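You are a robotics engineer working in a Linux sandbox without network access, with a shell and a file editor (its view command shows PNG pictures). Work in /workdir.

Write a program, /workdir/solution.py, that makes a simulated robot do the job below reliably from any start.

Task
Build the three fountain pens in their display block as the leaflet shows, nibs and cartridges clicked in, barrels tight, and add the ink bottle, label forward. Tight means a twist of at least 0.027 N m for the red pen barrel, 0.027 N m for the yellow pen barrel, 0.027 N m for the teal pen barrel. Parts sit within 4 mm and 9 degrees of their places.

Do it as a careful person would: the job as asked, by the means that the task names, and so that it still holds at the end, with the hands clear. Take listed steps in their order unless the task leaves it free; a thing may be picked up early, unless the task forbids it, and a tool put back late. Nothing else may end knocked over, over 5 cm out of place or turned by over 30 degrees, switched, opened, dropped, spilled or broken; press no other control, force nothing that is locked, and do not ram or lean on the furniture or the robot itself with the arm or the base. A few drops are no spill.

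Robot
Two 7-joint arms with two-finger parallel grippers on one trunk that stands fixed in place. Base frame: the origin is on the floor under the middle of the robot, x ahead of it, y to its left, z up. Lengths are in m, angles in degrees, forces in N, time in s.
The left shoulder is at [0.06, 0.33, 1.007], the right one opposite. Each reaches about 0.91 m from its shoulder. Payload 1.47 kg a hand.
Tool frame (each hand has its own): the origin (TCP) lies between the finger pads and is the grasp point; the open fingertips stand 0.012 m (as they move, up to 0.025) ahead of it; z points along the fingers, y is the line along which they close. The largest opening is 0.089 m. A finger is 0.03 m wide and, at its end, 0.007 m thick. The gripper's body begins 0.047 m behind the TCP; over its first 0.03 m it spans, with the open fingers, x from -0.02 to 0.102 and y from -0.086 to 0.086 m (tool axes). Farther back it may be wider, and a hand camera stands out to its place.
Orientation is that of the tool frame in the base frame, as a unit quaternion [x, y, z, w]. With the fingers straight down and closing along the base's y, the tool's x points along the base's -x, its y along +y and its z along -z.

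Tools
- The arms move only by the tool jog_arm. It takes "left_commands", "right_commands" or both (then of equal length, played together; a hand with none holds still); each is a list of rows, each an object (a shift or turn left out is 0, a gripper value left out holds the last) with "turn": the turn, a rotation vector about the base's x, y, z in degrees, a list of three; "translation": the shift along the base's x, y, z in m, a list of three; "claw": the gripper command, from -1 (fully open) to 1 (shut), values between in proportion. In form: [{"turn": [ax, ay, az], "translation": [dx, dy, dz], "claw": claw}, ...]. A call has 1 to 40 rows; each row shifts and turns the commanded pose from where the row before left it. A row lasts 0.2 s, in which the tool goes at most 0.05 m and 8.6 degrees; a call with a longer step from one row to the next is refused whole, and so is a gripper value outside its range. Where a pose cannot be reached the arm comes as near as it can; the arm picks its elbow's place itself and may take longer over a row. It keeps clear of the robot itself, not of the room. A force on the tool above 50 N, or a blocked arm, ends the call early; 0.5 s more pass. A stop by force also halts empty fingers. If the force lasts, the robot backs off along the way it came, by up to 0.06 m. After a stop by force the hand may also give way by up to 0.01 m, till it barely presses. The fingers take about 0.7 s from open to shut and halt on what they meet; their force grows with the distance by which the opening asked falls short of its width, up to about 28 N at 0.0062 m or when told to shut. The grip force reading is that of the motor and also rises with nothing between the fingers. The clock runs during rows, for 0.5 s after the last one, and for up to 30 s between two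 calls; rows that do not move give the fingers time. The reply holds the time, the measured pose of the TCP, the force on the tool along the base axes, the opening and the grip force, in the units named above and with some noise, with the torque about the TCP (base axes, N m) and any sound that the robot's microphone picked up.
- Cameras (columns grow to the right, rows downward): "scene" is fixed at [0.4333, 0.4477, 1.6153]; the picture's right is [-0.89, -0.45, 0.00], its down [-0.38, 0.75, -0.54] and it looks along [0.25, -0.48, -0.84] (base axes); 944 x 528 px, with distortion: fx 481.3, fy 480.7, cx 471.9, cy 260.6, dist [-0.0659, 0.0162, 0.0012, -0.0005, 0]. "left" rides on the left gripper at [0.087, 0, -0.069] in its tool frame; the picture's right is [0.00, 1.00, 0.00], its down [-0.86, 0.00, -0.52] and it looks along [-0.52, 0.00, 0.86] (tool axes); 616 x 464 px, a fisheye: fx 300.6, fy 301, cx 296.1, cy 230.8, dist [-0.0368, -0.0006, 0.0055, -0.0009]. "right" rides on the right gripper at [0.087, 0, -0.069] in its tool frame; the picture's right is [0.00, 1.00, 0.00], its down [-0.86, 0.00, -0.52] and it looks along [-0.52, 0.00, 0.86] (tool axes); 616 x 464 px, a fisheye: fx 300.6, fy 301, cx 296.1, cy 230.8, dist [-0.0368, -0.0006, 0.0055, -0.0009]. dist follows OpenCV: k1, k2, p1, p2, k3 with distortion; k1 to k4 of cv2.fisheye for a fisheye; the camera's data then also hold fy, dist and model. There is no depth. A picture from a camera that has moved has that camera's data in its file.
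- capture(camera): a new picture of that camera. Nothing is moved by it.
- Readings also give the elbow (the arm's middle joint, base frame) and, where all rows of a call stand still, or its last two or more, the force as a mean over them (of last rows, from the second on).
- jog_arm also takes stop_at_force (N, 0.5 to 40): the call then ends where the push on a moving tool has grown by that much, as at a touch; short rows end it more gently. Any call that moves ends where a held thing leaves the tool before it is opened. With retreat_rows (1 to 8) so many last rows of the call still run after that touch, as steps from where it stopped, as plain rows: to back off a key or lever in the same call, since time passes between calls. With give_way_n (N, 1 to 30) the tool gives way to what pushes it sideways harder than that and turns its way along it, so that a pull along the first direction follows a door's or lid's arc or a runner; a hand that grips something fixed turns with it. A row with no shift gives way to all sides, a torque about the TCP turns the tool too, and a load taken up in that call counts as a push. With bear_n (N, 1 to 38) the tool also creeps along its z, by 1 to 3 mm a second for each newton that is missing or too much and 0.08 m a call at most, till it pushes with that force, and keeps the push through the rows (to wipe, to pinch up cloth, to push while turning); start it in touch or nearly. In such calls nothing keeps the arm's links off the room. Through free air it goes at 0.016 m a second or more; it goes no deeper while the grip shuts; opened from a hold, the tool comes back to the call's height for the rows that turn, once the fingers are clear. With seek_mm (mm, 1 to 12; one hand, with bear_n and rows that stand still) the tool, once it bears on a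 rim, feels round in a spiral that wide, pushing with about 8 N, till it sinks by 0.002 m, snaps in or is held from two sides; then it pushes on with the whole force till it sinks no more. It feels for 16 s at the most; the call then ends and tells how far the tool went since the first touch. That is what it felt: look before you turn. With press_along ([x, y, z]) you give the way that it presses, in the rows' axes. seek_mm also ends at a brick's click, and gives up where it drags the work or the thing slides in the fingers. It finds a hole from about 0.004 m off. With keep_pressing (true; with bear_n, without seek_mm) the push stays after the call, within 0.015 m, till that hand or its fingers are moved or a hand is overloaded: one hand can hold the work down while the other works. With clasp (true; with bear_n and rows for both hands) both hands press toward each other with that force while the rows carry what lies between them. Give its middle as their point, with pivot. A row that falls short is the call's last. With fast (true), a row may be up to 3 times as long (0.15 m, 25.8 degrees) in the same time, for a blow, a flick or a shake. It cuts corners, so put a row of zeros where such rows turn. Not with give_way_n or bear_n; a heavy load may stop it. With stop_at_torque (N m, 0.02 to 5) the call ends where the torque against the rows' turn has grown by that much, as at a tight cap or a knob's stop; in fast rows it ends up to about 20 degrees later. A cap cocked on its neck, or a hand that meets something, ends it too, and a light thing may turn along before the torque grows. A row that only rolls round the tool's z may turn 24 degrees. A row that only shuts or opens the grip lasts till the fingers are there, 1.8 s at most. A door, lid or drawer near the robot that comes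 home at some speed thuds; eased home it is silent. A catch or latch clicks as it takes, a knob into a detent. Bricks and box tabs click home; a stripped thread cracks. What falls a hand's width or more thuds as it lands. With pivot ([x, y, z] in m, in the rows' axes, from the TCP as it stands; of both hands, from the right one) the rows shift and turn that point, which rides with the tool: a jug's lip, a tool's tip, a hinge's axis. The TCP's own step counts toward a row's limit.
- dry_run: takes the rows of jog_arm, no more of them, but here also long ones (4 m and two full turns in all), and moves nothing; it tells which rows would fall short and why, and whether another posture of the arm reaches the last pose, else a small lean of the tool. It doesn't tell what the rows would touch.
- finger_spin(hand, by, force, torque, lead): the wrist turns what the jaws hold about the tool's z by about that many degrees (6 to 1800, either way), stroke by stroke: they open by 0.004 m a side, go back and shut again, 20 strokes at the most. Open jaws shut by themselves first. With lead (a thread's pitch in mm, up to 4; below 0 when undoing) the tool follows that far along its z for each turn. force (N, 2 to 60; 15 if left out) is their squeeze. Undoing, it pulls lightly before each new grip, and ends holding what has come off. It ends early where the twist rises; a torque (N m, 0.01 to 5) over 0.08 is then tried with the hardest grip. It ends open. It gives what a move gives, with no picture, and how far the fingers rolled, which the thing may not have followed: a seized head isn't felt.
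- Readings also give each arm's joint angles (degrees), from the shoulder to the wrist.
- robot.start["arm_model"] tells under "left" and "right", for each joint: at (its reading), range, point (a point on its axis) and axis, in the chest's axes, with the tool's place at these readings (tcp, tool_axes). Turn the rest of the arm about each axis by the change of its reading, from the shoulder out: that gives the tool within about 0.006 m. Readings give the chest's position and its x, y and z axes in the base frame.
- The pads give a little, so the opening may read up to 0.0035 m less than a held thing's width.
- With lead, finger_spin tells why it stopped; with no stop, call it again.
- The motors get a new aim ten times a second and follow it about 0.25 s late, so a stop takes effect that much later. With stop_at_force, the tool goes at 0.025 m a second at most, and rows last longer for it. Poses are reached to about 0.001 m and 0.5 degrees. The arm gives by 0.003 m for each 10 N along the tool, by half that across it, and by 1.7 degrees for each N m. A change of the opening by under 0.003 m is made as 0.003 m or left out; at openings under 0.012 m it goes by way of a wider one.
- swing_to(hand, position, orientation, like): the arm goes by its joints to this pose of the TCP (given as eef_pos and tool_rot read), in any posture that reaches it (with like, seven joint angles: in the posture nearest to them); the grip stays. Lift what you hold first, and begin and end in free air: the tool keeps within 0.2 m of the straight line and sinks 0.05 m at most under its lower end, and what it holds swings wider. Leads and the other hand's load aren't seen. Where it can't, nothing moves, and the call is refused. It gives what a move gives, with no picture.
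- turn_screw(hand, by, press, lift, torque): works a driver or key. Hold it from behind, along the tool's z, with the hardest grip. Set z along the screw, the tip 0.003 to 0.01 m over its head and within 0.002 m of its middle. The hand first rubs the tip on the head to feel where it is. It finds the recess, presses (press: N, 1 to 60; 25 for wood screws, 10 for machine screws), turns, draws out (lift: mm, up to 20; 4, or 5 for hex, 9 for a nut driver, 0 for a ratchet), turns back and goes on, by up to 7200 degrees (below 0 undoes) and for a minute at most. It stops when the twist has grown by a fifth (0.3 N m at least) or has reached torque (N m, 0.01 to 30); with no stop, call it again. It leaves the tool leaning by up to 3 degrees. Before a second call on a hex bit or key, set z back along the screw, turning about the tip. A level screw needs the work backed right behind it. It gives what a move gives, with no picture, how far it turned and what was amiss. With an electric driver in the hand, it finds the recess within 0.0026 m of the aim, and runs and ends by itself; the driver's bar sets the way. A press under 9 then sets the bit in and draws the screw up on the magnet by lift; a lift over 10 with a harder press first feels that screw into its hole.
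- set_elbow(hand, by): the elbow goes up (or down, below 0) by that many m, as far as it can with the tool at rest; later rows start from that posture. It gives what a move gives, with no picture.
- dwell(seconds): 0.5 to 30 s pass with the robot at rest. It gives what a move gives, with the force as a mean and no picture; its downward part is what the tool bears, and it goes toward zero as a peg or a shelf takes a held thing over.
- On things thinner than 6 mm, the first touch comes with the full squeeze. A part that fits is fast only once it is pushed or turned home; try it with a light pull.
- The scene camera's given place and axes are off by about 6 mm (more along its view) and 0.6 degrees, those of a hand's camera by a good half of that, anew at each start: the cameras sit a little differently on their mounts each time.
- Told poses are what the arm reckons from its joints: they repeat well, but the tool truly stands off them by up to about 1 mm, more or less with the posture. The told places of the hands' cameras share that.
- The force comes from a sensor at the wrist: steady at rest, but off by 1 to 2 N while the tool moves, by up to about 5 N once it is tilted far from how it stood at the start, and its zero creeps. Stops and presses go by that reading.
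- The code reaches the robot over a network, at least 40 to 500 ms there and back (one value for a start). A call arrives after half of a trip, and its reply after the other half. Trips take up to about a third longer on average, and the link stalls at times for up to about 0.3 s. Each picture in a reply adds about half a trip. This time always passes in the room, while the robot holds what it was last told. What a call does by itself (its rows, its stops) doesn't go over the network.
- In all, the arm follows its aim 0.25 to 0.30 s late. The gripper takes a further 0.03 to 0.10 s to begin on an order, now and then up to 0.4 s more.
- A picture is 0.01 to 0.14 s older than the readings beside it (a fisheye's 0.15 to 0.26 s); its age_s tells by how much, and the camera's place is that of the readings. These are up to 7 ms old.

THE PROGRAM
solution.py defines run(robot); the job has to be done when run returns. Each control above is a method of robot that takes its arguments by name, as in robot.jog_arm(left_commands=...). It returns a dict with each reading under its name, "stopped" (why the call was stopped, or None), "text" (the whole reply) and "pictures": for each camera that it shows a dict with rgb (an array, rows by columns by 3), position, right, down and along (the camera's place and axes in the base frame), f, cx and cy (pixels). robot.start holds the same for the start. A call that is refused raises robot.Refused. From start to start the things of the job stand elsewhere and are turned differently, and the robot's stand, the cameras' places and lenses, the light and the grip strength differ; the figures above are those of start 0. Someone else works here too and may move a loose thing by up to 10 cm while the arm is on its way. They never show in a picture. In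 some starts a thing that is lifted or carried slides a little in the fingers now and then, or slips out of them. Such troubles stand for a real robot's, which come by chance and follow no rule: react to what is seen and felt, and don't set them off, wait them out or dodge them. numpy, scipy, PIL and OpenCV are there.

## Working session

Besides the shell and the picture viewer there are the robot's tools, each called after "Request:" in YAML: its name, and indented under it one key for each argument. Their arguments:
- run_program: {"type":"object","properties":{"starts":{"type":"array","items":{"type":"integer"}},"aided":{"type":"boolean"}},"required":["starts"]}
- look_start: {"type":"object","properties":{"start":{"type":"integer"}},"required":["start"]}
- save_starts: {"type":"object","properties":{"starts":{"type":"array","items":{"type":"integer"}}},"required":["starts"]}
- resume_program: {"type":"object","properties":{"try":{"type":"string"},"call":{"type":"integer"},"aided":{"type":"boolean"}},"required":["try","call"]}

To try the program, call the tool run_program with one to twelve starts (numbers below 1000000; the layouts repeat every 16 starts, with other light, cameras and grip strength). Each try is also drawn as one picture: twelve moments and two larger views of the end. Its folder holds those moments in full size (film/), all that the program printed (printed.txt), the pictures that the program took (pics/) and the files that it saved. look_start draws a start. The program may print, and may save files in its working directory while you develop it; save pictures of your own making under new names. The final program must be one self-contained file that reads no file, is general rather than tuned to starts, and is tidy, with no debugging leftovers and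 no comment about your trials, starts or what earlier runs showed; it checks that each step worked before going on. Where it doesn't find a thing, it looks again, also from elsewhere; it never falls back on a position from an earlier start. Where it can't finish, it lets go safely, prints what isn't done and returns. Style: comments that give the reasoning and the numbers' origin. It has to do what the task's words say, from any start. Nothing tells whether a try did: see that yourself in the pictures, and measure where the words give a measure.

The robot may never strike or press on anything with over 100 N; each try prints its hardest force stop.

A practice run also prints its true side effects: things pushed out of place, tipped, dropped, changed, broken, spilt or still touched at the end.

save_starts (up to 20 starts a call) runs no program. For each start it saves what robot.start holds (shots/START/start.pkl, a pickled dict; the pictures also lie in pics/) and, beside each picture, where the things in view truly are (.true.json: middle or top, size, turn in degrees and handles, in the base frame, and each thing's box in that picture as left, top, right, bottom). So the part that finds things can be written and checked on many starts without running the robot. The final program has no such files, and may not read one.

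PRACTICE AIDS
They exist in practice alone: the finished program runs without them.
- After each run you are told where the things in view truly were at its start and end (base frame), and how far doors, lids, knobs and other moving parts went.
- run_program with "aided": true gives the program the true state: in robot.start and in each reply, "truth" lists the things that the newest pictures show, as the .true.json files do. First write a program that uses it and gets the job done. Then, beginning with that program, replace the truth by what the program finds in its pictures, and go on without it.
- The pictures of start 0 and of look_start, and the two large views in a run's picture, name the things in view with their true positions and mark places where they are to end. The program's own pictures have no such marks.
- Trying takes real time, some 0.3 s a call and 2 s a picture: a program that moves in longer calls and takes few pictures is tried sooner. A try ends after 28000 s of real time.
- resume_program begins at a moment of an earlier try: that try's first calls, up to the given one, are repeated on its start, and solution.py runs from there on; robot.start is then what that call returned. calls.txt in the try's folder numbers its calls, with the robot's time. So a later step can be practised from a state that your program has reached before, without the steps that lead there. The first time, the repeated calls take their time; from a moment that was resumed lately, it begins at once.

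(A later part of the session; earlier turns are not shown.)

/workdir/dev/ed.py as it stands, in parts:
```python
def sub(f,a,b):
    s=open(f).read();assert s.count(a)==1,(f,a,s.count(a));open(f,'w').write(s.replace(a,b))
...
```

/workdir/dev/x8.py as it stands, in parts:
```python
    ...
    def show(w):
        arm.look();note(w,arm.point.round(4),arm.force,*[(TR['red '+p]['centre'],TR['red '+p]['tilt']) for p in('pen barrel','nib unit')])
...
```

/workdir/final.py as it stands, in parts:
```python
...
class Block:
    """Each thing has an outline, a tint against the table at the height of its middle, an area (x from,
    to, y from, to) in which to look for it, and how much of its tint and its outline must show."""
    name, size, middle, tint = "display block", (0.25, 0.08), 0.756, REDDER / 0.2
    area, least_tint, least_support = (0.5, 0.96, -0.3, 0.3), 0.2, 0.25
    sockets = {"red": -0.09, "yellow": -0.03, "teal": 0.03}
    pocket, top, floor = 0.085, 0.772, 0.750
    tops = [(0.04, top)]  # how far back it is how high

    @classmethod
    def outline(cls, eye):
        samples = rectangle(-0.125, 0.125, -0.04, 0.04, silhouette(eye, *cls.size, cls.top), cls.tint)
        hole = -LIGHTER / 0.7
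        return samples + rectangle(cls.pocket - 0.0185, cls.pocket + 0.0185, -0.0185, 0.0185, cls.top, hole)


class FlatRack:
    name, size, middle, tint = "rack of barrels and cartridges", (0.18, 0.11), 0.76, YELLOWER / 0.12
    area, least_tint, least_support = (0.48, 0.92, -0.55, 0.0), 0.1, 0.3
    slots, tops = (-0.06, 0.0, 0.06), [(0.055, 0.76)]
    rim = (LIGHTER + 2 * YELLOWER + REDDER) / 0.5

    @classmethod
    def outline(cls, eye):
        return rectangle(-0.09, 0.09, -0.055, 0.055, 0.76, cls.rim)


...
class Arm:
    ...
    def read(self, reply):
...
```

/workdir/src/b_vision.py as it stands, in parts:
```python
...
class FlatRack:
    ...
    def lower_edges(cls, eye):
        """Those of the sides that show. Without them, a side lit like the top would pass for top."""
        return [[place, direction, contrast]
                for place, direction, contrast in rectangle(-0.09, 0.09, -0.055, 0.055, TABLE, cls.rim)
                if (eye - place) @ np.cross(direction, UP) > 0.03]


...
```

```bash
cd /workdir; python3 - <<'E'
exec(open('dev/ed.py').read())
sub(B,"(0.5, 0.96, -0.3, 0.3), 0.2, 0.25","(0.5, 0.96, -0.3, 0.3), 0.2, 0.35")
sub(B,"(0.48, 0.92, -0.55, 0.0), 0.1, 0.3","(0.48, 0.92, -0.55, 0.0), 0.1, 0.35")
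sub(B,'"""Those of the sides that show. Without them, a side lit like the top would pass for top."""','"""Those of the sides in view; without them, a side that is lit like the top would pass for top."""')
E
./mk.sh; awk 'length>110' final.py; cat src/b2_stray.py
```

```text
# ---------------------------------------------------------------- seeing a part that has got away

# The paints against the table, as (lighter, redder, yellower). Lightness goes with the light and
# with glints, so it counts for less than the tints.
PAINTS = {"red": (0, 0.57, -0.17), "yellow": (0.3, 0.09, 0.55), "teal": (0, -0.78, -0.12),
          "gold": (0, 0.05, 0.22), "white": (0.54, -0.07, -0.05), "black": (-0.47, -0.22, -0.27)}
PAINT_AXES, PAINT_WEIGHTS = np.array([LIGHTER, REDDER, YELLOWER]).T, np.array([0.35, 1, 1])


class Relief:
    """How high the things on the table stand, on a grid: their tops, and the floors of their holes."""
    cell, origin = 0.002, np.array([0.2, -0.8])

    def __init__(self, poses):
        self.grid = self.origin + self.cell * np.indices((450, 800)).transpose(1, 2, 0)
        # The leaflet and the furniture beside the table are not looked at; they count as walls.
        self.tops = np.where((self.grid[..., 0] > 0.93) | (abs(self.grid[..., 1]) > 0.6), 2.0, TABLE)
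        for thing, pose in poses.items():
            right, back = ((self.grid - pose[:2]) @ heading(pose[2] + turn)[:2] for turn in (-90, 0))
            for behind, top in thing.tops:
                inside = (abs(right) < thing.size[0] / 2) & (back > -thing.size[1] / 2) & (back < behind)
                self.tops[inside] = np.maximum(self.tops[inside], top)
        self.floors, self.posts = self.tops.copy(), []

    def add(self, point, radius, hole=False):
        """Add an upright part that has its top at this point, or a hole that has its floor there."""
        inside = np.linalg.norm(self.grid - point[:2], axis=2) < radius
        self.floors[inside] = point[2]
        if not hole:
            self.tops[inside] = point[2]
            self.posts.append(point)

    def without_posts(self, view):
        """The view with the upright parts blanked out, since they look like the one that is sought."""
        view, blank = copy(view), np.zeros(view.rgb.shape[:2])
        for top in self.posts:
            for point in np.linspace(at(top, 0.765), top - 0.003 * UP, 30):
                radius = 0.011 * view.lens["f"] / np.linalg.norm(point - view.position())
                cv2.circle(blank, view.pixels(point).astype(int), int(radius), np.nan, cv2.FILLED)
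        view.rgb = view.rgb + blank[..., None].astype(np.float32)
        return view

    def above(self, points, floors=False):
        cells = np.clip((points[..., :2] - self.origin) / self.cell + 0.5, 0, np.subtract(self.tops.shape, 1))
        heights = self.floors if floors else self.tops
        return points[..., 2] - heights[cells[..., 0].astype(int), cells[..., 1].astype(int)]


@cache
def sketches(part, colour, count=400, margin=0.004):
    """How a part looks from 0, 10, ... 180 degrees off its axis: points on it and in a margin round
    it, as (along the axis from its middle, toward the eye, sideways), and their paints."""
    ends, radii, names = map(np.array, zip(*part.bands))
    shaded = 0.3 * np.array(PAINTS[colour]) + (-1, -0.15, -0.25)
    paints = np.array([*(PAINTS[name or colour] for name in names), shaded, (0, 0, 0)]) * PAINT_WEIGHTS
    half, reach = part.length / 2, part.length / 2 + 0.01
    # Rays are cast through evenly scattered spots, each to where it meets the part or comes nearest.
    spots = (2 * Halton(2, seed=0).random(30 * count) - 1) * reach
    up, side = spots[abs(spots[:, 1]) < radii.max() + margin].T[..., None]
    depth, results = np.arange(reach, -reach, -0.0005), []
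    for angle in np.radians(range(0, 181, 10)):
        along, near = up * np.sin(angle) + depth * np.cos(angle), depth * np.sin(angle) - up * np.cos(angle)
        band, radius = np.searchsorted(ends[:-1], along + half), np.hypot(near, side)
        outside = np.maximum(np.maximum(radius - radii[band], abs(along) - half), 0)
        mouth = (part.mouth * along > half - 0.001) & (radius < 0.78 * radii[band])
        met = np.arange(len(up)), outside.argmin(1)
        paint = paints[np.select([outside > 0, mouth], [-1, -2], band)[met]]
        results.append(np.c_[along[met], near[met], side, paint][outside[met] < margin][:count])
    return np.array(results)


def centred(paints, shows):
    """The paints that show, less their mean."""
    mean = (shows * paints).sum(1, keepdims=True) / (shows.sum(1, keepdims=True) + 1e-9)
    return shows * (paints - mean)


def likeness(views, relief, part, colour, middles, axes, count):
    """For rows of middles and axes, how well the views correlate with so many points of the sketches
    of a part that lies so; 1 at best."""
    score = 0
    for view in views:
        eye = unit(view.position() - middles)
        side = unit(np.cross(axes, eye))
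        angles = np.degrees(np.arccos((axes * eye).sum(1)))
        sketch = sketches(part, colour)[(angles / 10).round().astype(int), :count]
        points = middles[:, None] + sketch[..., :3] @ np.stack([axes, np.cross(side, axes), side], 1)
        seen = np.log(view.colours(view.pixels(points))) @ PAINT_AXES * PAINT_WEIGHTS
        # What is down a hole does not show.
        heights = relief.above(middles[:, None] + sketch[..., :1] * axes[:, None])
        shows = np.isfinite(seen[..., :1]) & (heights[..., None] > -0.002)
        seen, expected = centred(np.nan_to_num(seen), shows), centred(sketch[..., 3:], shows)
        # The floors keep faint patterns, and small scraps of the sketch, from counting in full.
        floor = sketch[..., 3:].var(1).sum(1) * count
        score += (seen * expected).sum((1, 2)) / np.sqrt(((seen ** 2).sum((1, 2)) + 0.1 * floor)
                                                         * ((expected ** 2).sum((1, 2)) + 0.1 * floor))
    return score / len(views)


def misfit(relief, part, middles, axes):
    """How far a part that lies so is sunk into the things, or floats over them."""
    ends, radii, _ = zip(*part.bands)
    along = np.linspace(0, part.length, 12)
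    sag = np.array(radii)[np.searchsorted(ends[:-1], along)] * np.hypot(axes[:, :1], axes[:, 1:2])
    keel = middles[:, None] + (along - part.length / 2)[:, None] * axes[:, None] - sag[..., None] * UP
    return np.maximum(relief.above(keel).min(1), -relief.above(keel, floors=True).min(1))


def coloured_spots(views, relief, colour, count=6):
    """The places over the table, outside the known things, at which all views show most of a small
    patch of this colour."""
    grid = np.mgrid[0.5:0.92:0.004, -0.6:0.6:0.004, TABLE + 0.005:0.88:0.006].reshape(3, -1).T
    grid = grid[relief.above(grid) > 0]
    votes = np.zeros(len(grid))
    for view in views:
        tint = np.log(view.rgb) @ PEN_TINTS[colour]
        tint = np.nan_to_num(tint, nan=np.nanmedian(tint))
        patches = cv2.morphologyEx(tint, cv2.MORPH_TOPHAT, np.ones((35, 35))) * np.isfinite(view.rgb[..., 0])
        column, row = np.clip(view.pixels(grid).round().astype(int), 0, np.subtract(tint.shape[::-1], 1)).T
        votes += np.clip(patches[row, column], 0, 1) ** 0.5
    for _ in range(count):
        spot = grid[votes.argmax()]
        votes[np.linalg.norm(grid - spot, axis=1) < 0.03] = 0
        yield spot


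def find_stray(views, relief, part, colour, homes):
    """The likeness, the middle and the axis (from foot to top) of a part that may lie any way.
    Random poses through each coloured spot are drawn, then ever nearer ones round the best.
    The pens are blanked out for that, so it is also tried upright with its middle at the homes."""
    random, blanked = np.random.default_rng(0), [relief.without_posts(view) for view in views]

    def refine(views, middles, axes, spreads, count):
        for spread in spreads:
            draws = max(len(middles), 300)
            middles = random.normal(np.resize(middles, (draws, 3)), spread)
            axes = unit(random.normal(np.resize(axes, (draws, 3)), 3 * spread / part.length))
            scores = (likeness(views, relief, part, colour, middles, axes, count)
                      - 30 * np.maximum(misfit(relief, part, middles, axes) - 0.001 - spread, 0))
            order = scores.argsort()[::-1][:15]
            middles, axes = middles[order], axes[order]
        return scores.max(), middles[0], axes[0]

    rough, fine, results = 0.003 * 0.8 ** np.arange(5), 0.002 * 0.75 ** np.arange(7), []
    for spot in coloured_spots(blanked, relief, colour):
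        # Most parts come to rest level or upright.
        spreads = np.repeat([[1, 1, 0.05], [1, 1, 1], [0.03, 0.03, 1]], 1000, 0)
        axes = unit(random.normal(scale=spreads))
        middles = spot + random.uniform(-0.4, 0.4, (len(axes), 1)) * part.length * axes
        results.append(refine(blanked, middles, axes, rough, 60))
    # The ends look much alike, so the likeliest poses are tried both ways round.
    results.sort(key=lambda result: -result[0])
    results = [refine(blanked, middle, way * axis, fine, 400)
               for (_, middle, axis), way in product(results[:2], (1, -1))]
    for home in homes:
        score, middle, axis = refine(views, home, UP, fine, 400)
        if np.linalg.norm((middle - home)[:2]) < 0.005:
            results.append((score + 0.04, middle, axis))  # in a near tie, this is the likelier way
    return max(results, key=lambda result: result[0])


def shows_clip(view, foot, colour):
    """Whether an upright cap's clip faces the eye. Only within some 22 degrees of that is it a stripe
    with the cap's paint on both sides."""
    x, y, _ = view.position() - foot
    toward, across = np.degrees(np.arctan2(y, x)), np.arange(-0.014, 0.0141, 0.0005)
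    spots = (np.linspace(at(foot, 0.78), at(foot, 0.793), 14)[:, None] + 0.009 * heading(toward)
             + across[:, None] * heading(toward + 90))
    # The gold mirrors the block, so the stripe is brown; it dulls the paint by a quarter or more.
    contrast = (np.array(PAINTS[colour]) - (0, 0.2, 0.3)) * (0, 1, 1)
    paint = np.log(view.colours(view.pixels(spots))).mean(0) @ PAINT_AXES @ contrast
    paint = np.maximum(paint - paint[[0, -1]].max(), 0)
    filled = np.minimum(np.maximum.accumulate(paint), np.maximum.accumulate(paint[::-1])[::-1])
    return (filled - paint).max() > 0.15 * paint.max()
```

Request:
run_program:
  starts: [97,98,99,100,101,102,103,104,105,106,107,108]

```text
start 97: the program ran to its end; ended at 1091 s after 521 calls; force stops 0; side effects: none; picture: runs/054_start97/film.png
truly, at the start (base frame, m): pen display block middle [0.791, -0.009, 0.756], turned -78.0 degrees; red pen cap middle [0.643, 0.234, 0.775], turned -103.0 degrees; yellow pen cap middle [0.63, 0.176, 0.775], turned -103.0 degrees; teal pen cap middle [0.657, 0.292, 0.775], turned -103.0 degrees; square ink bottle middle [0.607, -0.105, 0.77], turned -72.0 degrees; red nib unit middle [0.57, 0.19, 0.785], turned -103.0 degrees; red ink cartridge middle [0.671, -0.316, 0.769], turned -85.0 degrees; red pen barrel middle [0.725, -0.251, 0.785], turned -85.0 degrees; yellow nib unit middle [0.597, 0.306, 0.785], turned -103.0 degrees; yellow ink cartridge middle [0.666, -0.256, 0.769], turned -85.0 degrees; yellow pen barrel middle [0.731, -0.311, 0.785], turned -85.0 degrees; teal nib unit middle [0.583, 0.248, 0.785], turned -103.0 degrees; teal ink cartridge middle [0.661, -0.196, 0.769], turned -85.0 degrees; teal pen barrel middle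 [0.72, -0.191, 0.785], turned -85.0 degrees; pen parts rack middle [0.696, -0.254, 0.75], turned -85.0 degrees
truly, at the end (base frame, m): pen display block middle [0.791, -0.009, 0.756], turned -78.0 degrees; red pen cap middle [0.772, 0.079, 0.781], turned -79.0 degrees; yellow pen cap middle [0.784, 0.02, 0.781], turned -78.0 degrees; teal pen cap middle [0.796, -0.038, 0.781], turned -79.0 degrees; square ink bottle middle [0.808, -0.092, 0.78], turned -80.0 degrees; red nib unit middle [0.773, 0.08, 0.808], turned -78.0 degrees; red pen barrel middle [0.773, 0.08, 0.858], turned -74.0 degrees; yellow nib unit middle [0.785, 0.02, 0.808], turned -80.0 degrees; yellow pen barrel middle [0.785, 0.02, 0.858], turned -63.0 degrees; teal nib unit middle [0.797, -0.038, 0.808], turned -80.0 degrees; teal ink cartridge middle [0.797, -0.038, 0.836], turned -81.0 degrees; teal pen barrel middle [0.797, -0.038, 0.858], turned -78.0 degrees; pen parts rack middle [0.615, 0.241, 0.765], turned -103.0 degrees; pen parts rack middle [0.696, -0.255, 0.75], turned -85.0 degrees
Done.

start 98: the program ran to its end; ended at 1003 s after 503 calls; force stops 0; side effects: none; picture: runs/054_start98/film.png
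truly, at the start (base frame, m): pen display block middle [0.689, -0.001, 0.756], turned -69.0 degrees; red pen cap middle [0.737, 0.28, 0.775], turned -98.0 degrees; yellow pen cap middle [0.729, 0.22, 0.775], turned -98.0 degrees; teal pen cap middle [0.745, 0.339, 0.775], turned -98.0 degrees; square ink bottle middle [0.581, -0.23, 0.77], turned -47.0 degrees; red nib unit middle [0.668, 0.229, 0.785], turned -98.0 degrees; red ink cartridge middle [0.704, -0.331, 0.769], turned -114.0 degrees; red pen barrel middle [0.784, -0.301, 0.785], turned -114.0 degrees; yellow nib unit middle [0.684, 0.348, 0.785], turned -98.0 degrees; yellow ink cartridge middle [0.729, -0.276, 0.769], turned -114.0 degrees; yellow pen barrel middle [0.759, -0.356, 0.785], turned -114.0 degrees; teal nib unit middle [0.676, 0.288, 0.785], turned -98.0 degrees; teal ink cartridge middle [0.753, -0.222, 0.769], turned -114.0 degrees; teal pen barrel middle [0.808, -0.246, 0.785], turned -114.0 degrees; pack of birthday cards middle [0.566, -0.87, 0.95], turned -90.0 degrees; pack of birthday cards middle [0.7, -0.737, 0.95], turned 180.0 degrees
truly, at the end (base frame, m): pen display block middle [0.689, -0.001, 0.756], turned -69.0 degrees; red pen cap middle [0.656, 0.082, 0.781], turned -71.0 degrees; yellow pen cap middle [0.677, 0.026, 0.781], turned -71.0 degrees; teal pen cap middle [0.699, -0.03, 0.781], turned -68.0 degrees; square ink bottle middle [0.721, -0.08, 0.78], turned -69.0 degrees; red nib unit middle [0.657, 0.082, 0.808], turned -71.0 degrees; red pen barrel middle [0.657, 0.082, 0.858], turned -84.0 degrees; yellow nib unit middle [0.679, 0.027, 0.808], turned -71.0 degrees; yellow pen barrel middle [0.679, 0.026, 0.858], turned -82.0 degrees; teal nib unit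 middle [0.7, -0.029, 0.808], turned -66.0 degrees; teal ink cartridge middle [0.7, -0.029, 0.836], turned -109.0 degrees; teal pen barrel middle [0.7, -0.029, 0.858], turned -107.0 degrees; pen parts rack middle [0.708, 0.284, 0.765], turned -98.0 degrees; pen parts rack middle [0.756, -0.288, 0.75], turned -114.0 degrees
Done.

start 99: the program ran to its end; ended at 1052 s after 493 calls; force stops 0; side effects: none; picture: runs/054_start99/film.png
truly, at the start (base frame, m): pen display block middle [0.739, 0.003, 0.756], turned -63.0 degrees; red pen cap middle [0.726, 0.285, 0.775], turned -57.0 degrees; yellow pen cap middle [0.759, 0.235, 0.775], turned -57.0 degrees; teal pen cap middle [0.694, 0.335, 0.775], turned -57.0 degrees; square ink bottle middle [0.555, -0.118, 0.77], turned -89.0 degrees; red nib unit middle [0.707, 0.201, 0.785], turned -57.0 degrees; red ink cartridge middle [0.67, -0.33, 0.769], turned -120.0 degrees; red pen barrel middle [0.752, -0.308, 0.785], turned -120.0 degrees; yellow nib unit middle [0.642, 0.302, 0.785], turned -57.0 degrees; yellow ink cartridge middle [0.7, -0.278, 0.769], turned -120.0 degrees; yellow pen barrel middle [0.722, -0.36, 0.785], turned -120.0 degrees; teal nib unit middle [0.674, 0.252, 0.785], turned -57.0 degrees; teal ink cartridge middle [0.729, -0.226, 0.769], turned -120.0 degrees; teal pen barrel middle [0.781, -0.256, 0.785], turned -120.0 degrees; pen parts rack middle [0.726, -0.293, 0.75], turned -120.0 degrees; pen parts rack middle [0.702, 0.269, 0.765], turned -57.0 degrees
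truly, at the end (base frame, m): pen display block middle [0.739, 0.003, 0.756], turned -63.0 degrees; red pen cap middle [0.697, 0.082, 0.781], turned -63.0 degrees; yellow pen cap middle [0.725, 0.029, 0.781], turned -65.0 degrees; teal pen cap middle [0.752, -0.025, 0.781], turned -62.0 degrees; square ink bottle middle [0.777, -0.074, 0.78], turned -63.0 degrees; red nib unit middle [0.699, 0.083, 0.808], turned -62.0 degrees; red pen barrel middle [0.699, 0.083, 0.858], turned -86.0 degrees; yellow nib unit middle [0.726, 0.029, 0.808], turned -68.0 degrees; yellow pen barrel middle [0.726, 0.029, 0.858], turned -91.0 degrees; teal nib unit middle [0.756, -0.025, 0.808], turned -60.0 degrees; teal ink cartridge middle [0.758, -0.026, 0.836], turned -101.0 degrees; teal pen barrel middle [0.76, -0.027, 0.858], turned -96.0 degrees; pen parts rack middle [0.702, 0.27, 0.765], turned -57.0 degrees; pen parts rack middle [0.726, -0.294, 0.75], turned -120.0 degrees
Done.

start 100: the program ran to its end; ended at 981 s after 478 calls; force stops 0; side effects: none; picture: runs/054_start100/film.png
truly, at the start (base frame, m): pen display block middle [0.696, 0.024, 0.756], turned -96.0 degrees; red pen cap middle [0.705, 0.262, 0.775], turned -93.0 degrees; yellow pen cap middle [0.702, 0.202, 0.775], turned -93.0 degrees; teal pen cap middle [0.707, 0.322, 0.775], turned -93.0 degrees; square ink bottle middle [0.574, -0.187, 0.77], turned -55.0 degrees; red nib unit middle [0.64, 0.205, 0.785], turned -93.0 degrees; red ink cartridge middle [0.729, -0.305, 0.769], turned -99.0 degrees; red pen barrel middle [0.798, -0.255, 0.785], turned -99.0 degrees; yellow nib unit middle [0.646, 0.325, 0.785], turned -93.0 degrees; yellow ink cartridge middle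 [0.739, -0.245, 0.769], turned -99.0 degrees; yellow pen barrel middle [0.788, -0.314, 0.785], turned -99.0 degrees; teal nib unit middle [0.643, 0.265, 0.785], turned -93.0 degrees; teal ink cartridge middle [0.748, -0.186, 0.769], turned -99.0 degrees; teal pen barrel middle [0.807, -0.196, 0.785], turned -99.0 degrees
truly, at the end (base frame, m): pen display block middle [0.696, 0.024, 0.756], turned -96.0 degrees; red pen cap middle [0.704, 0.114, 0.781], turned -96.0 degrees; yellow pen cap middle [0.698, 0.054, 0.781], turned -98.0 degrees; teal pen cap middle [0.691, -0.005, 0.781], turned -98.0 degrees; square ink bottle middle [0.686, -0.06, 0.78], turned -96.0 degrees; red nib unit middle [0.705, 0.113, 0.808], turned -96.0 degrees; red pen barrel middle [0.705, 0.113, 0.858], turned -70.0 degrees; yellow nib unit middle [0.699, 0.054, 0.808], turned -99.0 degrees; yellow pen barrel middle [0.699, 0.054, 0.858], turned -73.0 degrees; teal nib unit middle [0.693, -0.006, 0.808], turned -96.0 degrees; teal ink cartridge middle [0.693, -0.006, 0.836], turned -85.0 degrees; teal pen barrel middle [0.693, -0.006, 0.858], turned -82.0 degrees; pen parts rack middle [0.676, 0.263, 0.765], turned -92.0 degrees; pen parts rack middle [0.768, -0.25, 0.75], turned -99.0 degrees
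Done.

start 101: the program ran to its end; ended at 1116 s after 531 calls; force stops 0; side effects: none; picture: runs/054_start101/film.png
truly, at the start (base frame, m): pen display block middle [0.792, 0.004, 0.756], turned -102.0 degrees; red pen cap middle [0.634, 0.202, 0.775], turned -71.0 degrees; yellow pen cap middle [0.653, 0.145, 0.775], turned -71.0 degrees; teal pen cap middle [0.615, 0.259, 0.775], turned -71.0 degrees; square ink bottle middle [0.575, -0.245, 0.77], turned -49.0 degrees; red nib unit middle [0.595, 0.125, 0.785], turned -71.0 degrees; red ink cartridge middle [0.682, -0.353, 0.769], turned -107.0 degrees; red pen barrel middle [0.756, -0.312, 0.785], turned -107.0 degrees; yellow nib unit middle [0.556, 0.239, 0.785], turned -71.0 degrees; yellow ink cartridge middle [0.699, -0.295, 0.769], turned -107.0 degrees; yellow pen barrel middle [0.739, -0.37, 0.785], turned -107.0 degrees; teal nib unit middle [0.576, 0.182, 0.785], turned -71.0 degrees; teal ink cartridge middle [0.716, -0.238, 0.769], turned -107.0 degrees; teal pen barrel middle [0.773, -0.255, 0.785], turned -107.0 degrees; pen parts rack middle [0.607, 0.193, 0.765], turned -71.0 degrees
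truly, at the end (base frame, m): pen display block middle [0.792, 0.004, 0.756], turned -102.0 degrees; red pen cap middle [0.809, 0.093, 0.781], turned -101.0 degrees; yellow pen cap middle [0.797, 0.034, 0.781], turned -104.0 degrees; teal pen cap middle [0.785, -0.025, 0.781], turned -105.0 degrees; square ink bottle middle [0.775, -0.079, 0.78], turned -103.0 degrees; red nib unit middle [0.811, 0.092, 0.808], turned -99.0 degrees; red pen barrel middle [0.811, 0.092, 0.858], turned -78.0 degrees; yellow nib unit middle [0.798, 0.033, 0.808], turned -101.0 degrees; yellow pen barrel middle [0.798, 0.033, 0.858], turned -77.0 degrees; teal nib unit middle [0.786, -0.026, 0.808], turned -106.0 degrees; teal ink cartridge middle [0.786, -0.026, 0.836], turned -96.0 degrees; teal pen barrel middle [0.786, -0.026, 0.858], turned -93.0 degrees; pen parts rack middle [0.607, 0.193, 0.765], turned -71.0 degrees; pen parts rack middle [0.727, -0.303, 0.75], turned -107.0 degrees
ink bottle: it was not between the fingers
Done.

start 102: the program ran to its end; ended at 1218 s after 516 calls; force stops 0; side effects: none; picture: runs/054_start102/film.png
truly, at the start (base frame, m): pen display block middle [0.767, -0.022, 0.756], turned -113.0 degrees; red pen cap middle [0.685, 0.245, 0.775], turned -91.0 degrees; yellow pen cap middle [0.684, 0.185, 0.775], turned -91.0 degrees; teal pen cap middle [0.686, 0.305, 0.775], turned -91.0 degrees; square ink bottle middle [0.57, -0.24, 0.77], turned -80.0 degrees; red nib unit middle [0.622, 0.186, 0.785], turned -91.0 degrees; red ink cartridge middle [0.735, -0.347, 0.769], turned -68.0 degrees; red pen barrel middle [0.768, -0.268, 0.785], turned -68.0 degrees; yellow nib unit middle [0.624, 0.306, 0.785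], turned -91.0 degrees; yellow ink cartridge middle [0.712, -0.291, 0.769], turned -68.0 degrees; yellow pen barrel middle [0.79, -0.324, 0.785], turned -68.0 degrees; teal nib unit middle [0.623, 0.246, 0.785], turned -91.0 degrees; teal ink cartridge middle [0.69, -0.235, 0.769], turned -68.0 degrees; teal pen barrel middle [0.745, -0.213, 0.785], turned -68.0 degrees
truly, at the end (base frame, m): pen display block middle [0.767, -0.022, 0.756], turned -113.0 degrees; red pen cap middle [0.8, 0.062, 0.781], turned -115.0 degrees; yellow pen cap middle [0.777, 0.006, 0.781], turned -115.0 degrees; teal pen cap middle [0.754, -0.049, 0.781], turned -115.0 degrees; square ink bottle middle [0.733, -0.1, 0.78], turned -114.0 degrees; red nib unit middle [0.802, 0.062, 0.808], turned -113.0 degrees; red pen barrel middle [0.802, 0.062, 0.858], turned -45.0 degrees; yellow nib unit middle [0.779, 0.006, 0.808], turned -115.0 degrees; yellow pen barrel middle [0.778, 0.006, 0.858], turned -46.0 degrees; teal nib unit middle [0.755, -0.05, 0.808], turned -116.0 degrees; teal ink cartridge middle [0.755, -0.05, 0.836], turned -58.0 degrees; teal pen barrel middle [0.755, -0.05, 0.858], turned -61.0 degrees; pen parts rack middle [0.656, 0.245, 0.765], turned -91.0 degrees; pen parts rack middle [0.74, -0.28, 0.75], turned -68.0 degrees
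Done.

start 103: the program ran to its end; ended at 1132 s after 556 calls; force stops 0; side effects: none; picture: runs/054_start103/film.png
truly, at the start (base frame, m): pen display block middle [0.777, -0.014, 0.756], turned -102.0 degrees; red pen cap middle [0.641, 0.163, 0.775], turned -90.0 degrees; yellow pen cap middle [0.641, 0.103, 0.775], turned -90.0 degrees; teal pen cap middle [0.641, 0.223, 0.775], turned -90.0 degrees; square ink bottle middle [0.6, -0.116, 0.77], turned -96.0 degrees; red nib unit middle [0.58, 0.103, 0.785], turned -90.0 degrees; red ink cartridge middle [0.716, -0.372, 0.769], turned -76.0 degrees; red pen barrel middle [0.76, -0.3, 0.785], turned -76.0 degrees; yellow nib unit middle [0.58, 0.223, 0.785], turned -90.0 degrees; yellow ink cartridge middle [0.702, -0.314, 0.769], turned -76.0 degrees; yellow pen barrel middle [0.775, -0.358, 0.785], turned -76.0 degrees; teal nib unit middle [0.58, 0.163, 0.785], turned -90.0 degrees; teal ink cartridge middle [0.687, -0.256, 0.769], turned -76.0 degrees; teal pen barrel middle [0.745, -0.241, 0.785], turned -76.0 degrees; pen parts rack middle [0.613, 0.163, 0.765], turned -90.0 degrees
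truly, at the end (base frame, m): pen display block middle [0.777, -0.014, 0.756], turned -102.0 degrees; red pen cap middle [0.794, 0.074, 0.781], turned -102.0 degrees; yellow pen cap middle [0.781, 0.015, 0.781], turned -102.0 degrees; teal pen cap middle [0.769, -0.043, 0.781], turned -104.0 degrees; square ink bottle middle [0.76, -0.097, 0.78], turned -103.0 degrees; red nib unit middle [0.795, 0.074, 0.808], turned -103.0 degrees; red pen barrel middle [0.795, 0.074, 0.858], turned -51.0 degrees; yellow nib unit middle [0.783, 0.015, 0.808], turned -104.0 degrees; yellow pen barrel middle [0.783, 0.015, 0.858], turned -51.0 degrees; teal nib unit middle [0.77, -0.043, 0.808], turned -105.0 degrees; teal ink cartridge middle [0.77, -0.043, 0.836], turned -61.0 degrees; teal pen barrel middle [0.77, -0.043, 0.858], turned -65.0 degrees; pen parts rack middle [0.613, 0.163, 0.765], turned -90.0 degrees; pen parts rack middle [0.731, -0.307, 0.75], turned -76.0 degrees
Done.

start 104: the program ran to its end; ended at 1096 s after 490 calls; force stops 0; side effects: none; picture: runs/054_start104/film.png
truly, at the start (base frame, m): pen display block middle [0.696, -0.015, 0.756], turned -66.0 degrees; red pen cap middle [0.691, 0.27, 0.775], turned -63.0 degrees; yellow pen cap middle [0.718, 0.216, 0.775], turned -63.0 degrees; teal pen cap middle [0.664, 0.323, 0.775], turned -63.0 degrees; square ink bottle middle [0.56, -0.081, 0.77], turned -45.0 degrees; red nib unit middle [0.663, 0.188, 0.785], turned -63.0 degrees; red ink cartridge middle [0.701, -0.354, 0.769], turned -113.0 degrees; red pen barrel middle [0.78, -0.322, 0.785], turned -113.0 degrees; yellow nib unit middle [0.609, 0.295, 0.785], turned -63.0 degrees; yellow ink cartridge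 middle [0.724, -0.298, 0.769], turned -113.0 degrees; yellow pen barrel middle [0.756, -0.377, 0.785], turned -113.0 degrees; teal nib unit middle [0.636, 0.242, 0.785], turned -63.0 degrees; teal ink cartridge middle [0.748, -0.243, 0.769], turned -113.0 degrees; teal pen barrel middle [0.803, -0.267, 0.785], turned -113.0 degrees; pen parts rack middle [0.752, -0.31, 0.75], turned -113.0 degrees
truly, at the end (base frame, m): pen display block middle [0.696, -0.015, 0.756], turned -66.0 degrees; red pen cap middle [0.656, 0.066, 0.781], turned -64.0 degrees; yellow pen cap middle [0.682, 0.012, 0.781], turned -61.0 degrees; teal pen cap middle [0.706, -0.044, 0.781], turned -64.0 degrees; square ink bottle middle [0.732, -0.093, 0.78], turned -66.0 degrees; red nib unit middle [0.658, 0.067, 0.808], turned -61.0 degrees; red pen barrel middle [0.658, 0.067, 0.858], turned -76.0 degrees; yellow nib unit middle [0.683, 0.012, 0.808], turned -59.0 degrees; yellow pen barrel middle [0.683, 0.012, 0.858], turned -74.0 degrees; teal nib unit middle [0.707, -0.043, 0.808], turned -63.0 degrees; teal ink cartridge middle [0.707, -0.043, 0.836], turned -99.0 degrees; teal pen barrel middle [0.707, -0.043, 0.858], turned -90.0 degrees; pen parts rack middle [0.665, 0.257, 0.765], turned -63.0 degrees; pen parts rack middle [0.752, -0.311, 0.75], turned -113.0 degrees
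Done.

start 105: the program ran to its end; ended at 1717 s after 941 calls; force stops 0; side effects: none; picture: runs/054_start105/film.png
truly, at the start (base frame, m): pen display block middle [0.723, 0.003, 0.756], turned -78.0 degrees; red pen cap middle [0.71, 0.291, 0.775], turned -104.0 degrees; yellow pen cap middle [0.695, 0.233, 0.775], turned -104.0 degrees; teal pen cap middle [0.724, 0.35, 0.775], turned -104.0 degrees; square ink bottle middle [0.562, -0.156, 0.77], turned -38.0 degrees; red nib unit middle [0.636, 0.248, 0.785], turned -104.0 degrees; red ink cartridge middle [0.675, -0.321, 0.769], turned -88.0 degrees; red pen barrel middle [0.733, -0.259, 0.785], turned -88.0 degrees; yellow nib unit middle [0.664, 0.364, 0.785], turned -104.0 degrees; yellow ink cartridge middle [0.673, -0.261, 0.769], turned -88.0 degrees; yellow pen barrel middle [0.735, -0.319, 0.785], turned -88.0 degrees; teal nib unit middle [0.65, 0.306, 0.785], turned -104.0 degrees; teal ink cartridge middle [0.671, -0.201, 0.769], turned -88.0 degrees; teal pen barrel middle [0.731, -0.199, 0.785], turned -88.0 degrees; pack of birthday cards middle [0.566, -0.87, 0.95], turned -90.0 degrees; pack of birthday cards middle [0.7, -0.737, 0.95], turned 180.0 degrees
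truly, at the end (base frame, m): pen display block middle [0.723, 0.003, 0.756], turned -78.0 degrees; red pen cap middle [0.702, 0.091, 0.781], turned -79.0 degrees; yellow pen cap middle [0.715, 0.032, 0.781], turned -78.0 degrees; teal pen cap middle [0.727, -0.027, 0.781], turned -79.0 degrees; square ink bottle middle [0.741, -0.08, 0.78], turned -77.0 degrees; red nib unit middle [0.703, 0.091, 0.808], turned -79.0 degrees; red pen barrel middle [0.703, 0.091, 0.858], turned -64.0 degrees; yellow nib unit middle [0.716, 0.032, 0.808], turned -78.0 degrees; yellow pen barrel middle [0.716, 0.032, 0.858], turned -62.0 degrees; teal nib unit middle [0.728, -0.027, 0.808], turned -79.0 degrees; teal ink cartridge middle [0.728, -0.027, 0.836], turned -78.0 degrees; teal pen barrel middle [0.728, -0.027, 0.858], turned -77.0 degrees; pen parts rack middle [0.682, 0.298, 0.765], turned -104.0 degrees; pen parts rack middle [0.703, -0.26, 0.75], turned -88.0 degrees
yellow cap: it does not go all the way down
yellow cap: stopped in row 1 (left hand): the held thing left the tool; the commanded pose is now the measured one
yellow cap: its clip does not go into the notch
Done.

start 106: the program ran to its end; ended at 1095 s after 503 calls; force stops 0; side effects: none; picture: runs/054_start106/film.png
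truly, at the start (base frame, m): pen display block middle [0.696, -0.012, 0.756], turned -97.0 degrees; red pen cap middle [0.646, 0.237, 0.775], turned -87.0 degrees; yellow pen cap middle [0.649, 0.177, 0.775], turned -87.0 degrees; teal pen cap middle [0.642, 0.296, 0.775], turned -87.0 degrees; square ink bottle middle [0.55, -0.202, 0.77], turned -77.0 degrees; red nib unit middle [0.588, 0.173, 0.785], turned -87.0 degrees; red ink cartridge middle [0.706, -0.311, 0.769], turned -105.0 degrees; red pen barrel middle [0.779, -0.269, 0.785], turned -105.0 degrees; yellow nib unit middle [0.58, 0.293, 0.785], turned -87.0 degrees; yellow ink cartridge middle [0.721, -0.254, 0.769], turned -105.0 degrees; yellow pen barrel middle [0.764, -0.327, 0.785], turned -105.0 degrees; teal nib unit middle [0.584, 0.233, 0.785], turned -87.0 degrees; teal ink cartridge middle [0.737, -0.196, 0.769], turned -105.0 degrees; teal pen barrel middle [0.795, -0.211, 0.785], turned -105.0 degrees; pen parts rack middle [0.617, 0.235, 0.765], turned -87.0 degrees
truly, at the end (base frame, m): pen display block middle [0.696, -0.012, 0.756], turned -97.0 degrees; red pen cap middle [0.705, 0.077, 0.781], turned -98.0 degrees; yellow pen cap middle [0.699, 0.018, 0.781], turned -98.0 degrees; teal pen cap middle [0.691, -0.042, 0.781], turned -99.0 degrees; square ink bottle middle [0.687, -0.097, 0.78], turned -96.0 degrees; red nib unit middle [0.706, 0.077, 0.808], turned -98.0 degrees; red pen barrel middle [0.706, 0.077, 0.858], turned -79.0 degrees; yellow nib unit middle [0.7, 0.018, 0.808], turned -101.0 degrees; yellow pen barrel middle [0.7, 0.018, 0.858], turned -80.0 degrees; teal nib unit middle [0.692, -0.042, 0.808], turned -101.0 degrees; teal ink cartridge middle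 [0.692, -0.042, 0.836], turned -96.0 degrees; teal pen barrel middle [0.692, -0.042, 0.858], turned -90.0 degrees; pen parts rack middle [0.617, 0.234, 0.765], turned -87.0 degrees; pen parts rack middle [0.75, -0.261, 0.75], turned -105.0 degrees
Done.

start 107: the program ran to its end; ended at 1306 s after 605 calls; force stops 0; side effects: none; picture: runs/054_start107/film.png
truly, at the start (base frame, m): pen display block middle [0.749, -0.017, 0.756], turned -93.0 degrees; red pen cap middle [0.742, 0.247, 0.775], turned -74.0 degrees; yellow pen cap middle [0.759, 0.189, 0.775], turned -74.0 degrees; teal pen cap middle [0.725, 0.304, 0.775], turned -74.0 degrees; square ink bottle middle [0.572, -0.232, 0.77], turned -86.0 degrees; red nib unit middle [0.7, 0.172, 0.785], turned -74.0 degrees; red ink cartridge middle [0.675, -0.335, 0.769], turned -96.0 degrees; red pen barrel middle [0.741, -0.282, 0.785], turned -96.0 degrees; yellow nib unit middle [0.666, 0.287, 0.785], turned -74.0 degrees; yellow ink cartridge middle [0.681, -0.275, 0.769], turned -96.0 degrees; yellow pen barrel middle [0.734, -0.342, 0.785], turned -96.0 degrees; teal nib unit middle [0.683, 0.229, 0.785], turned -74.0 degrees; teal ink cartridge middle [0.688, -0.216, 0.769], turned -96.0 degrees; teal pen barrel middle [0.747, -0.222, 0.785], turned -96.0 degrees; pen parts rack middle [0.711, -0.279, 0.75], turned -96.0 degrees
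truly, at the end (base frame, m): pen display block middle [0.749, -0.017, 0.756], turned -93.0 degrees; red pen cap middle [0.752, 0.073, 0.781], turned -93.0 degrees; yellow pen cap middle [0.749, 0.013, 0.781], turned -92.0 degrees; teal pen cap middle [0.746, -0.047, 0.781], turned -95.0 degrees; square ink bottle middle [0.745, -0.103, 0.78], turned -93.0 degrees; red nib unit middle [0.753, 0.073, 0.808], turned -93.0 degrees; red pen barrel middle [0.753, 0.073, 0.858], turned -72.0 degrees; yellow nib unit middle [0.75, 0.013, 0.808], turned -91.0 degrees; yellow pen barrel middle [0.75, 0.013, 0.858], turned -67.0 degrees; teal nib unit middle [0.747, -0.047, 0.808], turned -95.0 degrees; teal ink cartridge middle [0.747, -0.047, 0.836], turned -85.0 degrees; teal pen barrel middle [0.747, -0.047, 0.858], turned -84.0 degrees; pen parts rack middle [0.714, 0.239, 0.765], turned -74.0 degrees; pen parts rack middle [0.711, -0.279, 0.75], turned -96.0 degrees
teal cap: it does not go all the way down
Done.

start 108: the program ran to its end; ended at 980 s after 498 calls; force stops 0; side effects: none; picture: runs/054_start108/film.png
truly, at the start (base frame, m): pen display block middle [0.699, -0.007, 0.756], turned -64.0 degrees; red pen cap middle [0.765, 0.283, 0.775], turned -89.0 degrees; yellow pen cap middle [0.765, 0.223, 0.775], turned -89.0 degrees; teal pen cap middle [0.764, 0.343, 0.775], turned -89.0 degrees; square ink bottle middle [0.574, -0.195, 0.77], turned -64.0 degrees; red nib unit middle [0.704, 0.223, 0.785], turned -89.0 degrees; red ink cartridge middle [0.664, -0.343, 0.769], turned -103.0 degrees; red pen barrel middle [0.736, -0.299, 0.785], turned -103.0 degrees; yellow nib unit middle [0.702, 0.343, 0.785], turned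 -89.0 degrees; yellow ink cartridge middle [0.677, -0.285, 0.769], turned -103.0 degrees; yellow pen barrel middle [0.722, -0.357, 0.785], turned -103.0 degrees; teal nib unit middle [0.703, 0.283, 0.785], turned -89.0 degrees; teal ink cartridge middle [0.691, -0.227, 0.769], turned -103.0 degrees; teal pen barrel middle [0.749, -0.24, 0.785], turned -103.0 degrees; pen parts rack middle [0.706, -0.292, 0.75], turned -103.0 degrees
truly, at the end (base frame, m): pen display block middle [0.699, -0.007, 0.756], turned -64.0 degrees; red pen cap middle [0.658, 0.073, 0.781], turned -63.0 degrees; yellow pen cap middle [0.685, 0.02, 0.781], turned -66.0 degrees; teal pen cap middle [0.711, -0.034, 0.781], turned -60.0 degrees; square ink bottle middle [0.737, -0.084, 0.78], turned -64.0 degrees; red nib unit middle [0.659, 0.074, 0.808], turned -62.0 degrees; red pen barrel middle [0.659, 0.074, 0.858], turned -69.0 degrees; yellow nib unit middle [0.686, 0.021, 0.808], turned -65.0 degrees; yellow pen barrel middle [0.686, 0.021, 0.858], turned -74.0 degrees; teal nib unit middle [0.712, -0.034, 0.808], turned -60.0 degrees; teal ink cartridge middle [0.712, -0.034, 0.836], turned -81.0 degrees; teal pen barrel middle [0.712, -0.034, 0.858], turned -82.0 degrees; pen parts rack middle [0.706, -0.292, 0.75], turned -103.0 degrees; pen parts rack middle [0.736, 0.283, 0.765], turned -89.0 degrees
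Done.
```

```bash
cd /workdir; ls runs/054_start99 runs/054_start99/film; ls runs/054_start99/pics/*.png | sort -V | tail -14; cat dev/endst.py | head -30; tail -60 runs/054_start99/calls.txt | cut -c1-110 | head -5
```

```text
runs/054_start99:
calls.txt
film
film.png
pics
printed.txt
solution.py

runs/054_start99/film:
00_0s.png
01_37s.png
02_75s.png
03_111s.png
04_168s.png
05_239s.png
06_377s.png
07_519s.png
08_678s.png
09_798s.png
10_936s.png
11_1052s.png
runs/054_start99/pics/311_right.png
runs/054_start99/pics/318_right.png
runs/054_start99/pics/333_left.png
runs/054_start99/pics/386_right.png
runs/054_start99/pics/394_right.png
runs/054_start99/pics/408_left.png
runs/054_start99/pics/412_left.png
runs/054_start99/pics/462_right.png
runs/054_start99/pics/469_right.png
runs/054_start99/pics/481_right.png
runs/054_start99/pics/530_right.png
runs/054_start99/pics/533_right.png
runs/054_start99/pics/540_right.png
runs/054_start99/pics/548_right.png
import pickle,sys,numpy as np
for f in sys.argv[1:]:
    L=pickle.load(open(f+'/log.pkl','rb'));t=L[-1]['truth'];b=t['pen display block'];a=np.radians(b['yaw']);u=np.array([np.cos(a),np.sin(a)]);v=np.array([-u[1],u[0]])
    s=''
    for c,k in (('red',-.09),('yellow',-.03),('teal',.03)):
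        for p in ('pen cap','pen barrel'):
            x=t[c+' '+p];d=np.array(x['centre'][:2])-b['centre'][:2]
            s+=' %s(%+.0f,%+.0f t%s y%+.0f)'%(c[0]+p[4],(d@u-k)*1000,d@v*1000,x.get('tilt',0),x['yaw']-b['yaw'] if 'cap' in p else 0)
    print(f[5:],s)
434 903.3 s jog_arm
435 907.5 s jog_arm
436 909.3 s jog_arm
437 912.5 s jog_arm
438 916.9 s jog_arm
```

View /workdir/runs/054_start99/film.png

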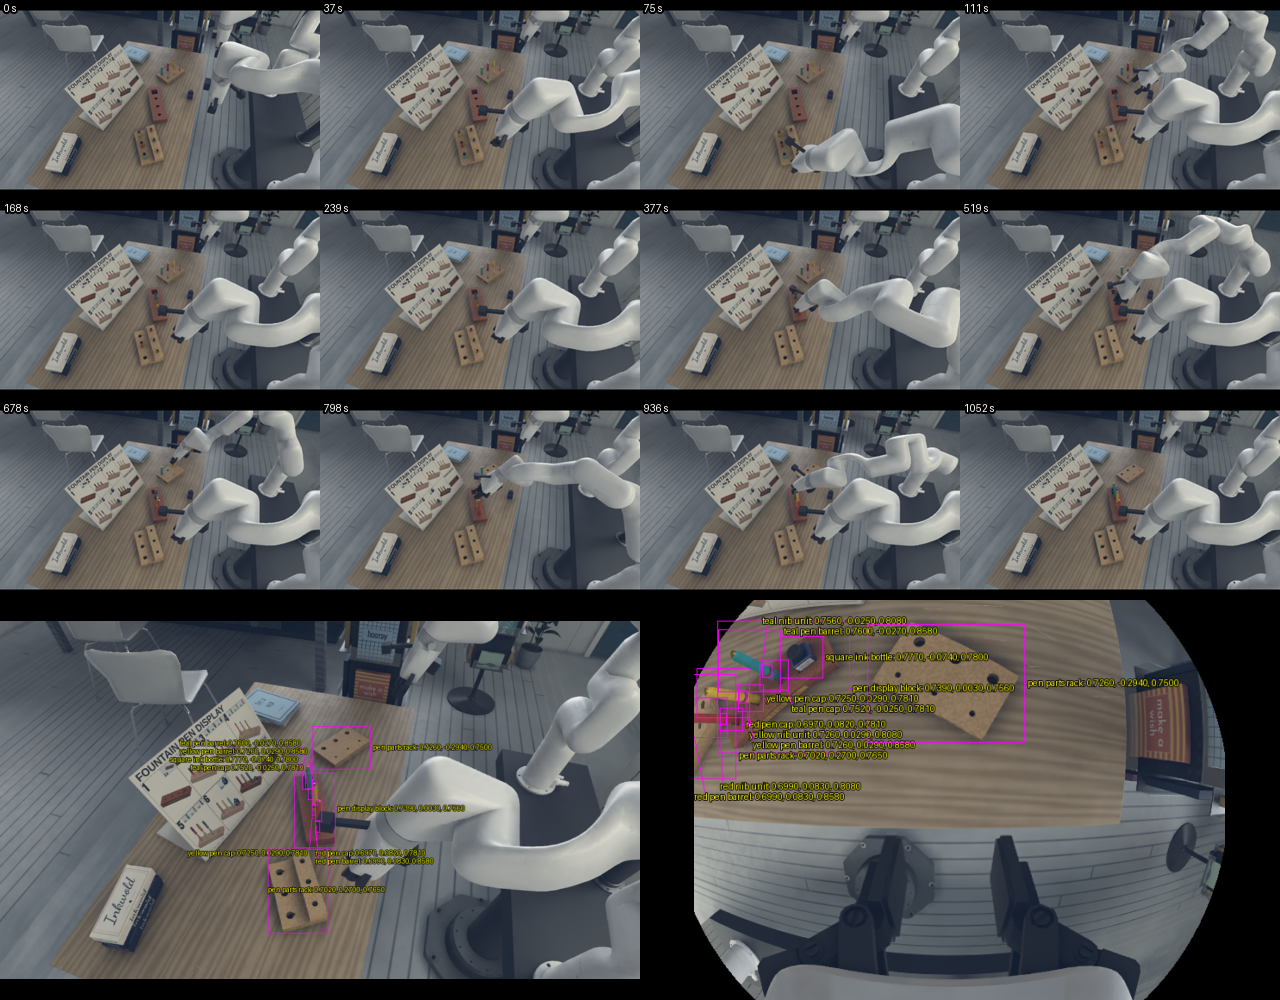

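```bash
cd /workdir; python3 - <<'E'
from PIL import Image
import numpy as np
ims=[np.array(Image.open('runs/054_start99/pics/%s_right.png'%n).convert('RGB')) for n in (481,530,540,548)]
Image.fromarray(np.vstack([np.hstack(ims[:2]),np.hstack(ims[2:])])).save('/tmp/a.png')
E
python3 dev/endst.py runs/037_* runs/032_* runs/049_* 2>&1 | cut -c1-170
```

```text
037_start49  rc(-0,-0 t0 y+0) rb(+0,+1 t0 y+0) yc(-1,-1 t0 y+1) yb(-1,+0 t0 y+0) tc(-1,-2 t0 y-2) tb(-1,-1 t0 y+0)
037_start55  rc(+0,-1 t0 y+0) rb(-0,+0 t0 y+0) yc(-1,-0 t0 y+0) yb(+0,+1 t0 y+0) tc(+0,-2 t0 y-2) tb(-0,-1 t0 y+0)
037_start56  rc(+1,-2 t0 y+1) rb(+0,-0 t0 y+0) yc(-0,-2 t0 y-1) yb(+0,-1 t0 y+0) tc(-0,-2 t0 y+1) tb(-0,-0 t0 y+0)
037_start64  rc(+0,-3 t0 y+1) rb(-0,-2 t0 y+0) yc(+0,-3 t0 y+1) yb(+0,-1 t0 y+0) tc(+0,-2 t0 y-2) tb(+0,-1 t0 y+0)
037_start65  rc(+1,-1 t0 y-3) rb(+1,-0 t0 y+0) yc(-0,-2 t0 y+4) yb(+0,-1 t0 y+0) tc(+0,-2 t0 y-2) tb(+0,-1 t0 y+0)
037_start66  rc(+1,-1 t0 y-1) rb(+1,-0 t0 y+0) yc(+0,-2 t0 y+2) yb(+0,+1 t0 y+0) tc(+1,-1 t0 y+1) tb(+0,+0 t0 y+0)
037_start67  rc(+1,-2 t0 y-1) rb(+1,+1 t0 y+0) yc(+1,-2 t0 y+0) yb(+346,-180 t0 y+0) tc(+0,-2 t0 y+1) tb(+0,+0 t0 y+0)
037_start68  rc(-0,-1 t0 y+2) rb(-1,+1 t0 y+0) yc(-0,-1 t0 y+3) yb(-0,-0 t0 y+0) tc(+0,-3 t0 y-1) tb(+0,-2 t0 y+0)
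037_start69  rc(-1,-1 t0 y+1) rb(-0,+0 t0 y+0) yc(+1,-1 t0 y+2) yb(+407,+26 t0 y+0) tc(+0,-2 t0 y+0) tb(+227,+35 t0 y+0)
037_start70  rc(-1,-2 t0 y+0) rb(-0,-0 t0 y+0) yc(-93,+104 t90 y+114) yb(+299,+139 t0 y+0) tc(+0,-2 t0 y-1) tb(-0,-0 t0 y+0)
032_start49  rc(-0,-2 t0 y+1) rb(+315,-114 t0 y+0) yc(-0,-2 t0 y+2) yb(+0,-1 t0 y+0) tc(+0,-2 t0 y-1) tb(+0,-1 t0 y+0)
032_start51  rc(+1,-2 t0 y-3) rb(+0,-0 t0 y+0) yc(+0,-2 t0 y-1) yb(+0,-1 t0 y+0) tc(-0,-3 t0 y+2) tb(-0,-2 t0 y+0)
032_start52  rc(-0,-1 t0 y+1) rb(-0,-0 t0 y+0) yc(+0,-2 t0 y-3) yb(-0,-0 t0 y+0) tc(+0,-3 t0 y-2) tb(+0,-2 t0 y+0)
032_start54  rc(-1,-2 t0 y+1) rb(-0,-0 t0 y+0) yc(-1,-2 t0 y-2) yb(-1,-1 t0 y+0) tc(-1,-2 t0 y-1) tb(-0,-0 t0 y+0)
032_start55  rc(-1,-1 t0 y+0) rb(-0,+0 t0 y+0) yc(-1,-0 t0 y+1) yb(-1,+1 t0 y+0) tc(-0,-1 t3 y-7) tb(-0,+4 t3 y+0)
032_start56  rc(+372,-193 t82 y-29) rb(+412,-31 t0 y+0) yc(-0,-2 t0 y+6) yb(-1,-0 t0 y+0) tc(-0,-2 t0 y+1) tb(+0,-0 t0 y+0)
032_start57  rc(+0,-3 t0 y+0) rb(-0,-1 t0 y+0) yc(-0,-3 t0 y+0) yb(-0,-2 t0 y+0) tc(-1,-2 t0 y+0) tb(-1,-1 t0 y+0)
032_start58  rc(-0,-3 t0 y+1) rb(-1,-1 t0 y+0) yc(-0,-1 t0 y+1) yb(-0,+0 t0 y+0) tc(+0,-1 t0 y-2) tb(+0,-0 t0 y+0)
032_start59  rc(-0,-2 t0 y-1) rb(-0,+0 t0 y+0) yc(+0,-2 t0 y+0) yb(-0,+0 t0 y+0) tc(+0,-0 t0 y+0) tb(+0,+1 t0 y+0)
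032_start60  rc(-0,-3 t0 y-2) rb(+1,-1 t0 y+0) yc(-0,-1 t0 y-2) yb(+0,+0 t0 y+0) tc(-0,-1 t0 y+0) tb(-0,-0 t0 y+0)
032_start61  rc(-1,-2 t0 y+2) rb(-0,-1 t0 y+0) yc(-0,-1 t0 y+1) yb(-0,-0 t0 y+0) tc(-0,-3 t0 y+0) tb(-0,-2 t0 y+0)
032_start63  rc(-0,-0 t0 y-3) rb(-0,+2 t0 y+0) yc(-1,-2 t0 y+2) yb(-1,-0 t0 y+0) tc(-1,-2 t0 y+0) tb(-1,+0 t0 y+0)
049_start2  rc(+1,-1 t0 y+5) rb(+0,+0 t0 y+0) yc(+0,-2 t0 y+2) yb(+1,-1 t0 y+0) tc(+1,-1 t0 y+1) tb(+0,+0 t0 y+0)
049_start8  rc(+0,-3 t0 y-1) rb(+1,-2 t0 y+0) yc(+1,-2 t0 y+1) yb(+0,-1 t0 y+0) tc(+1,-3 t0 y+1) tb(+0,-1 t0 y+0)
```

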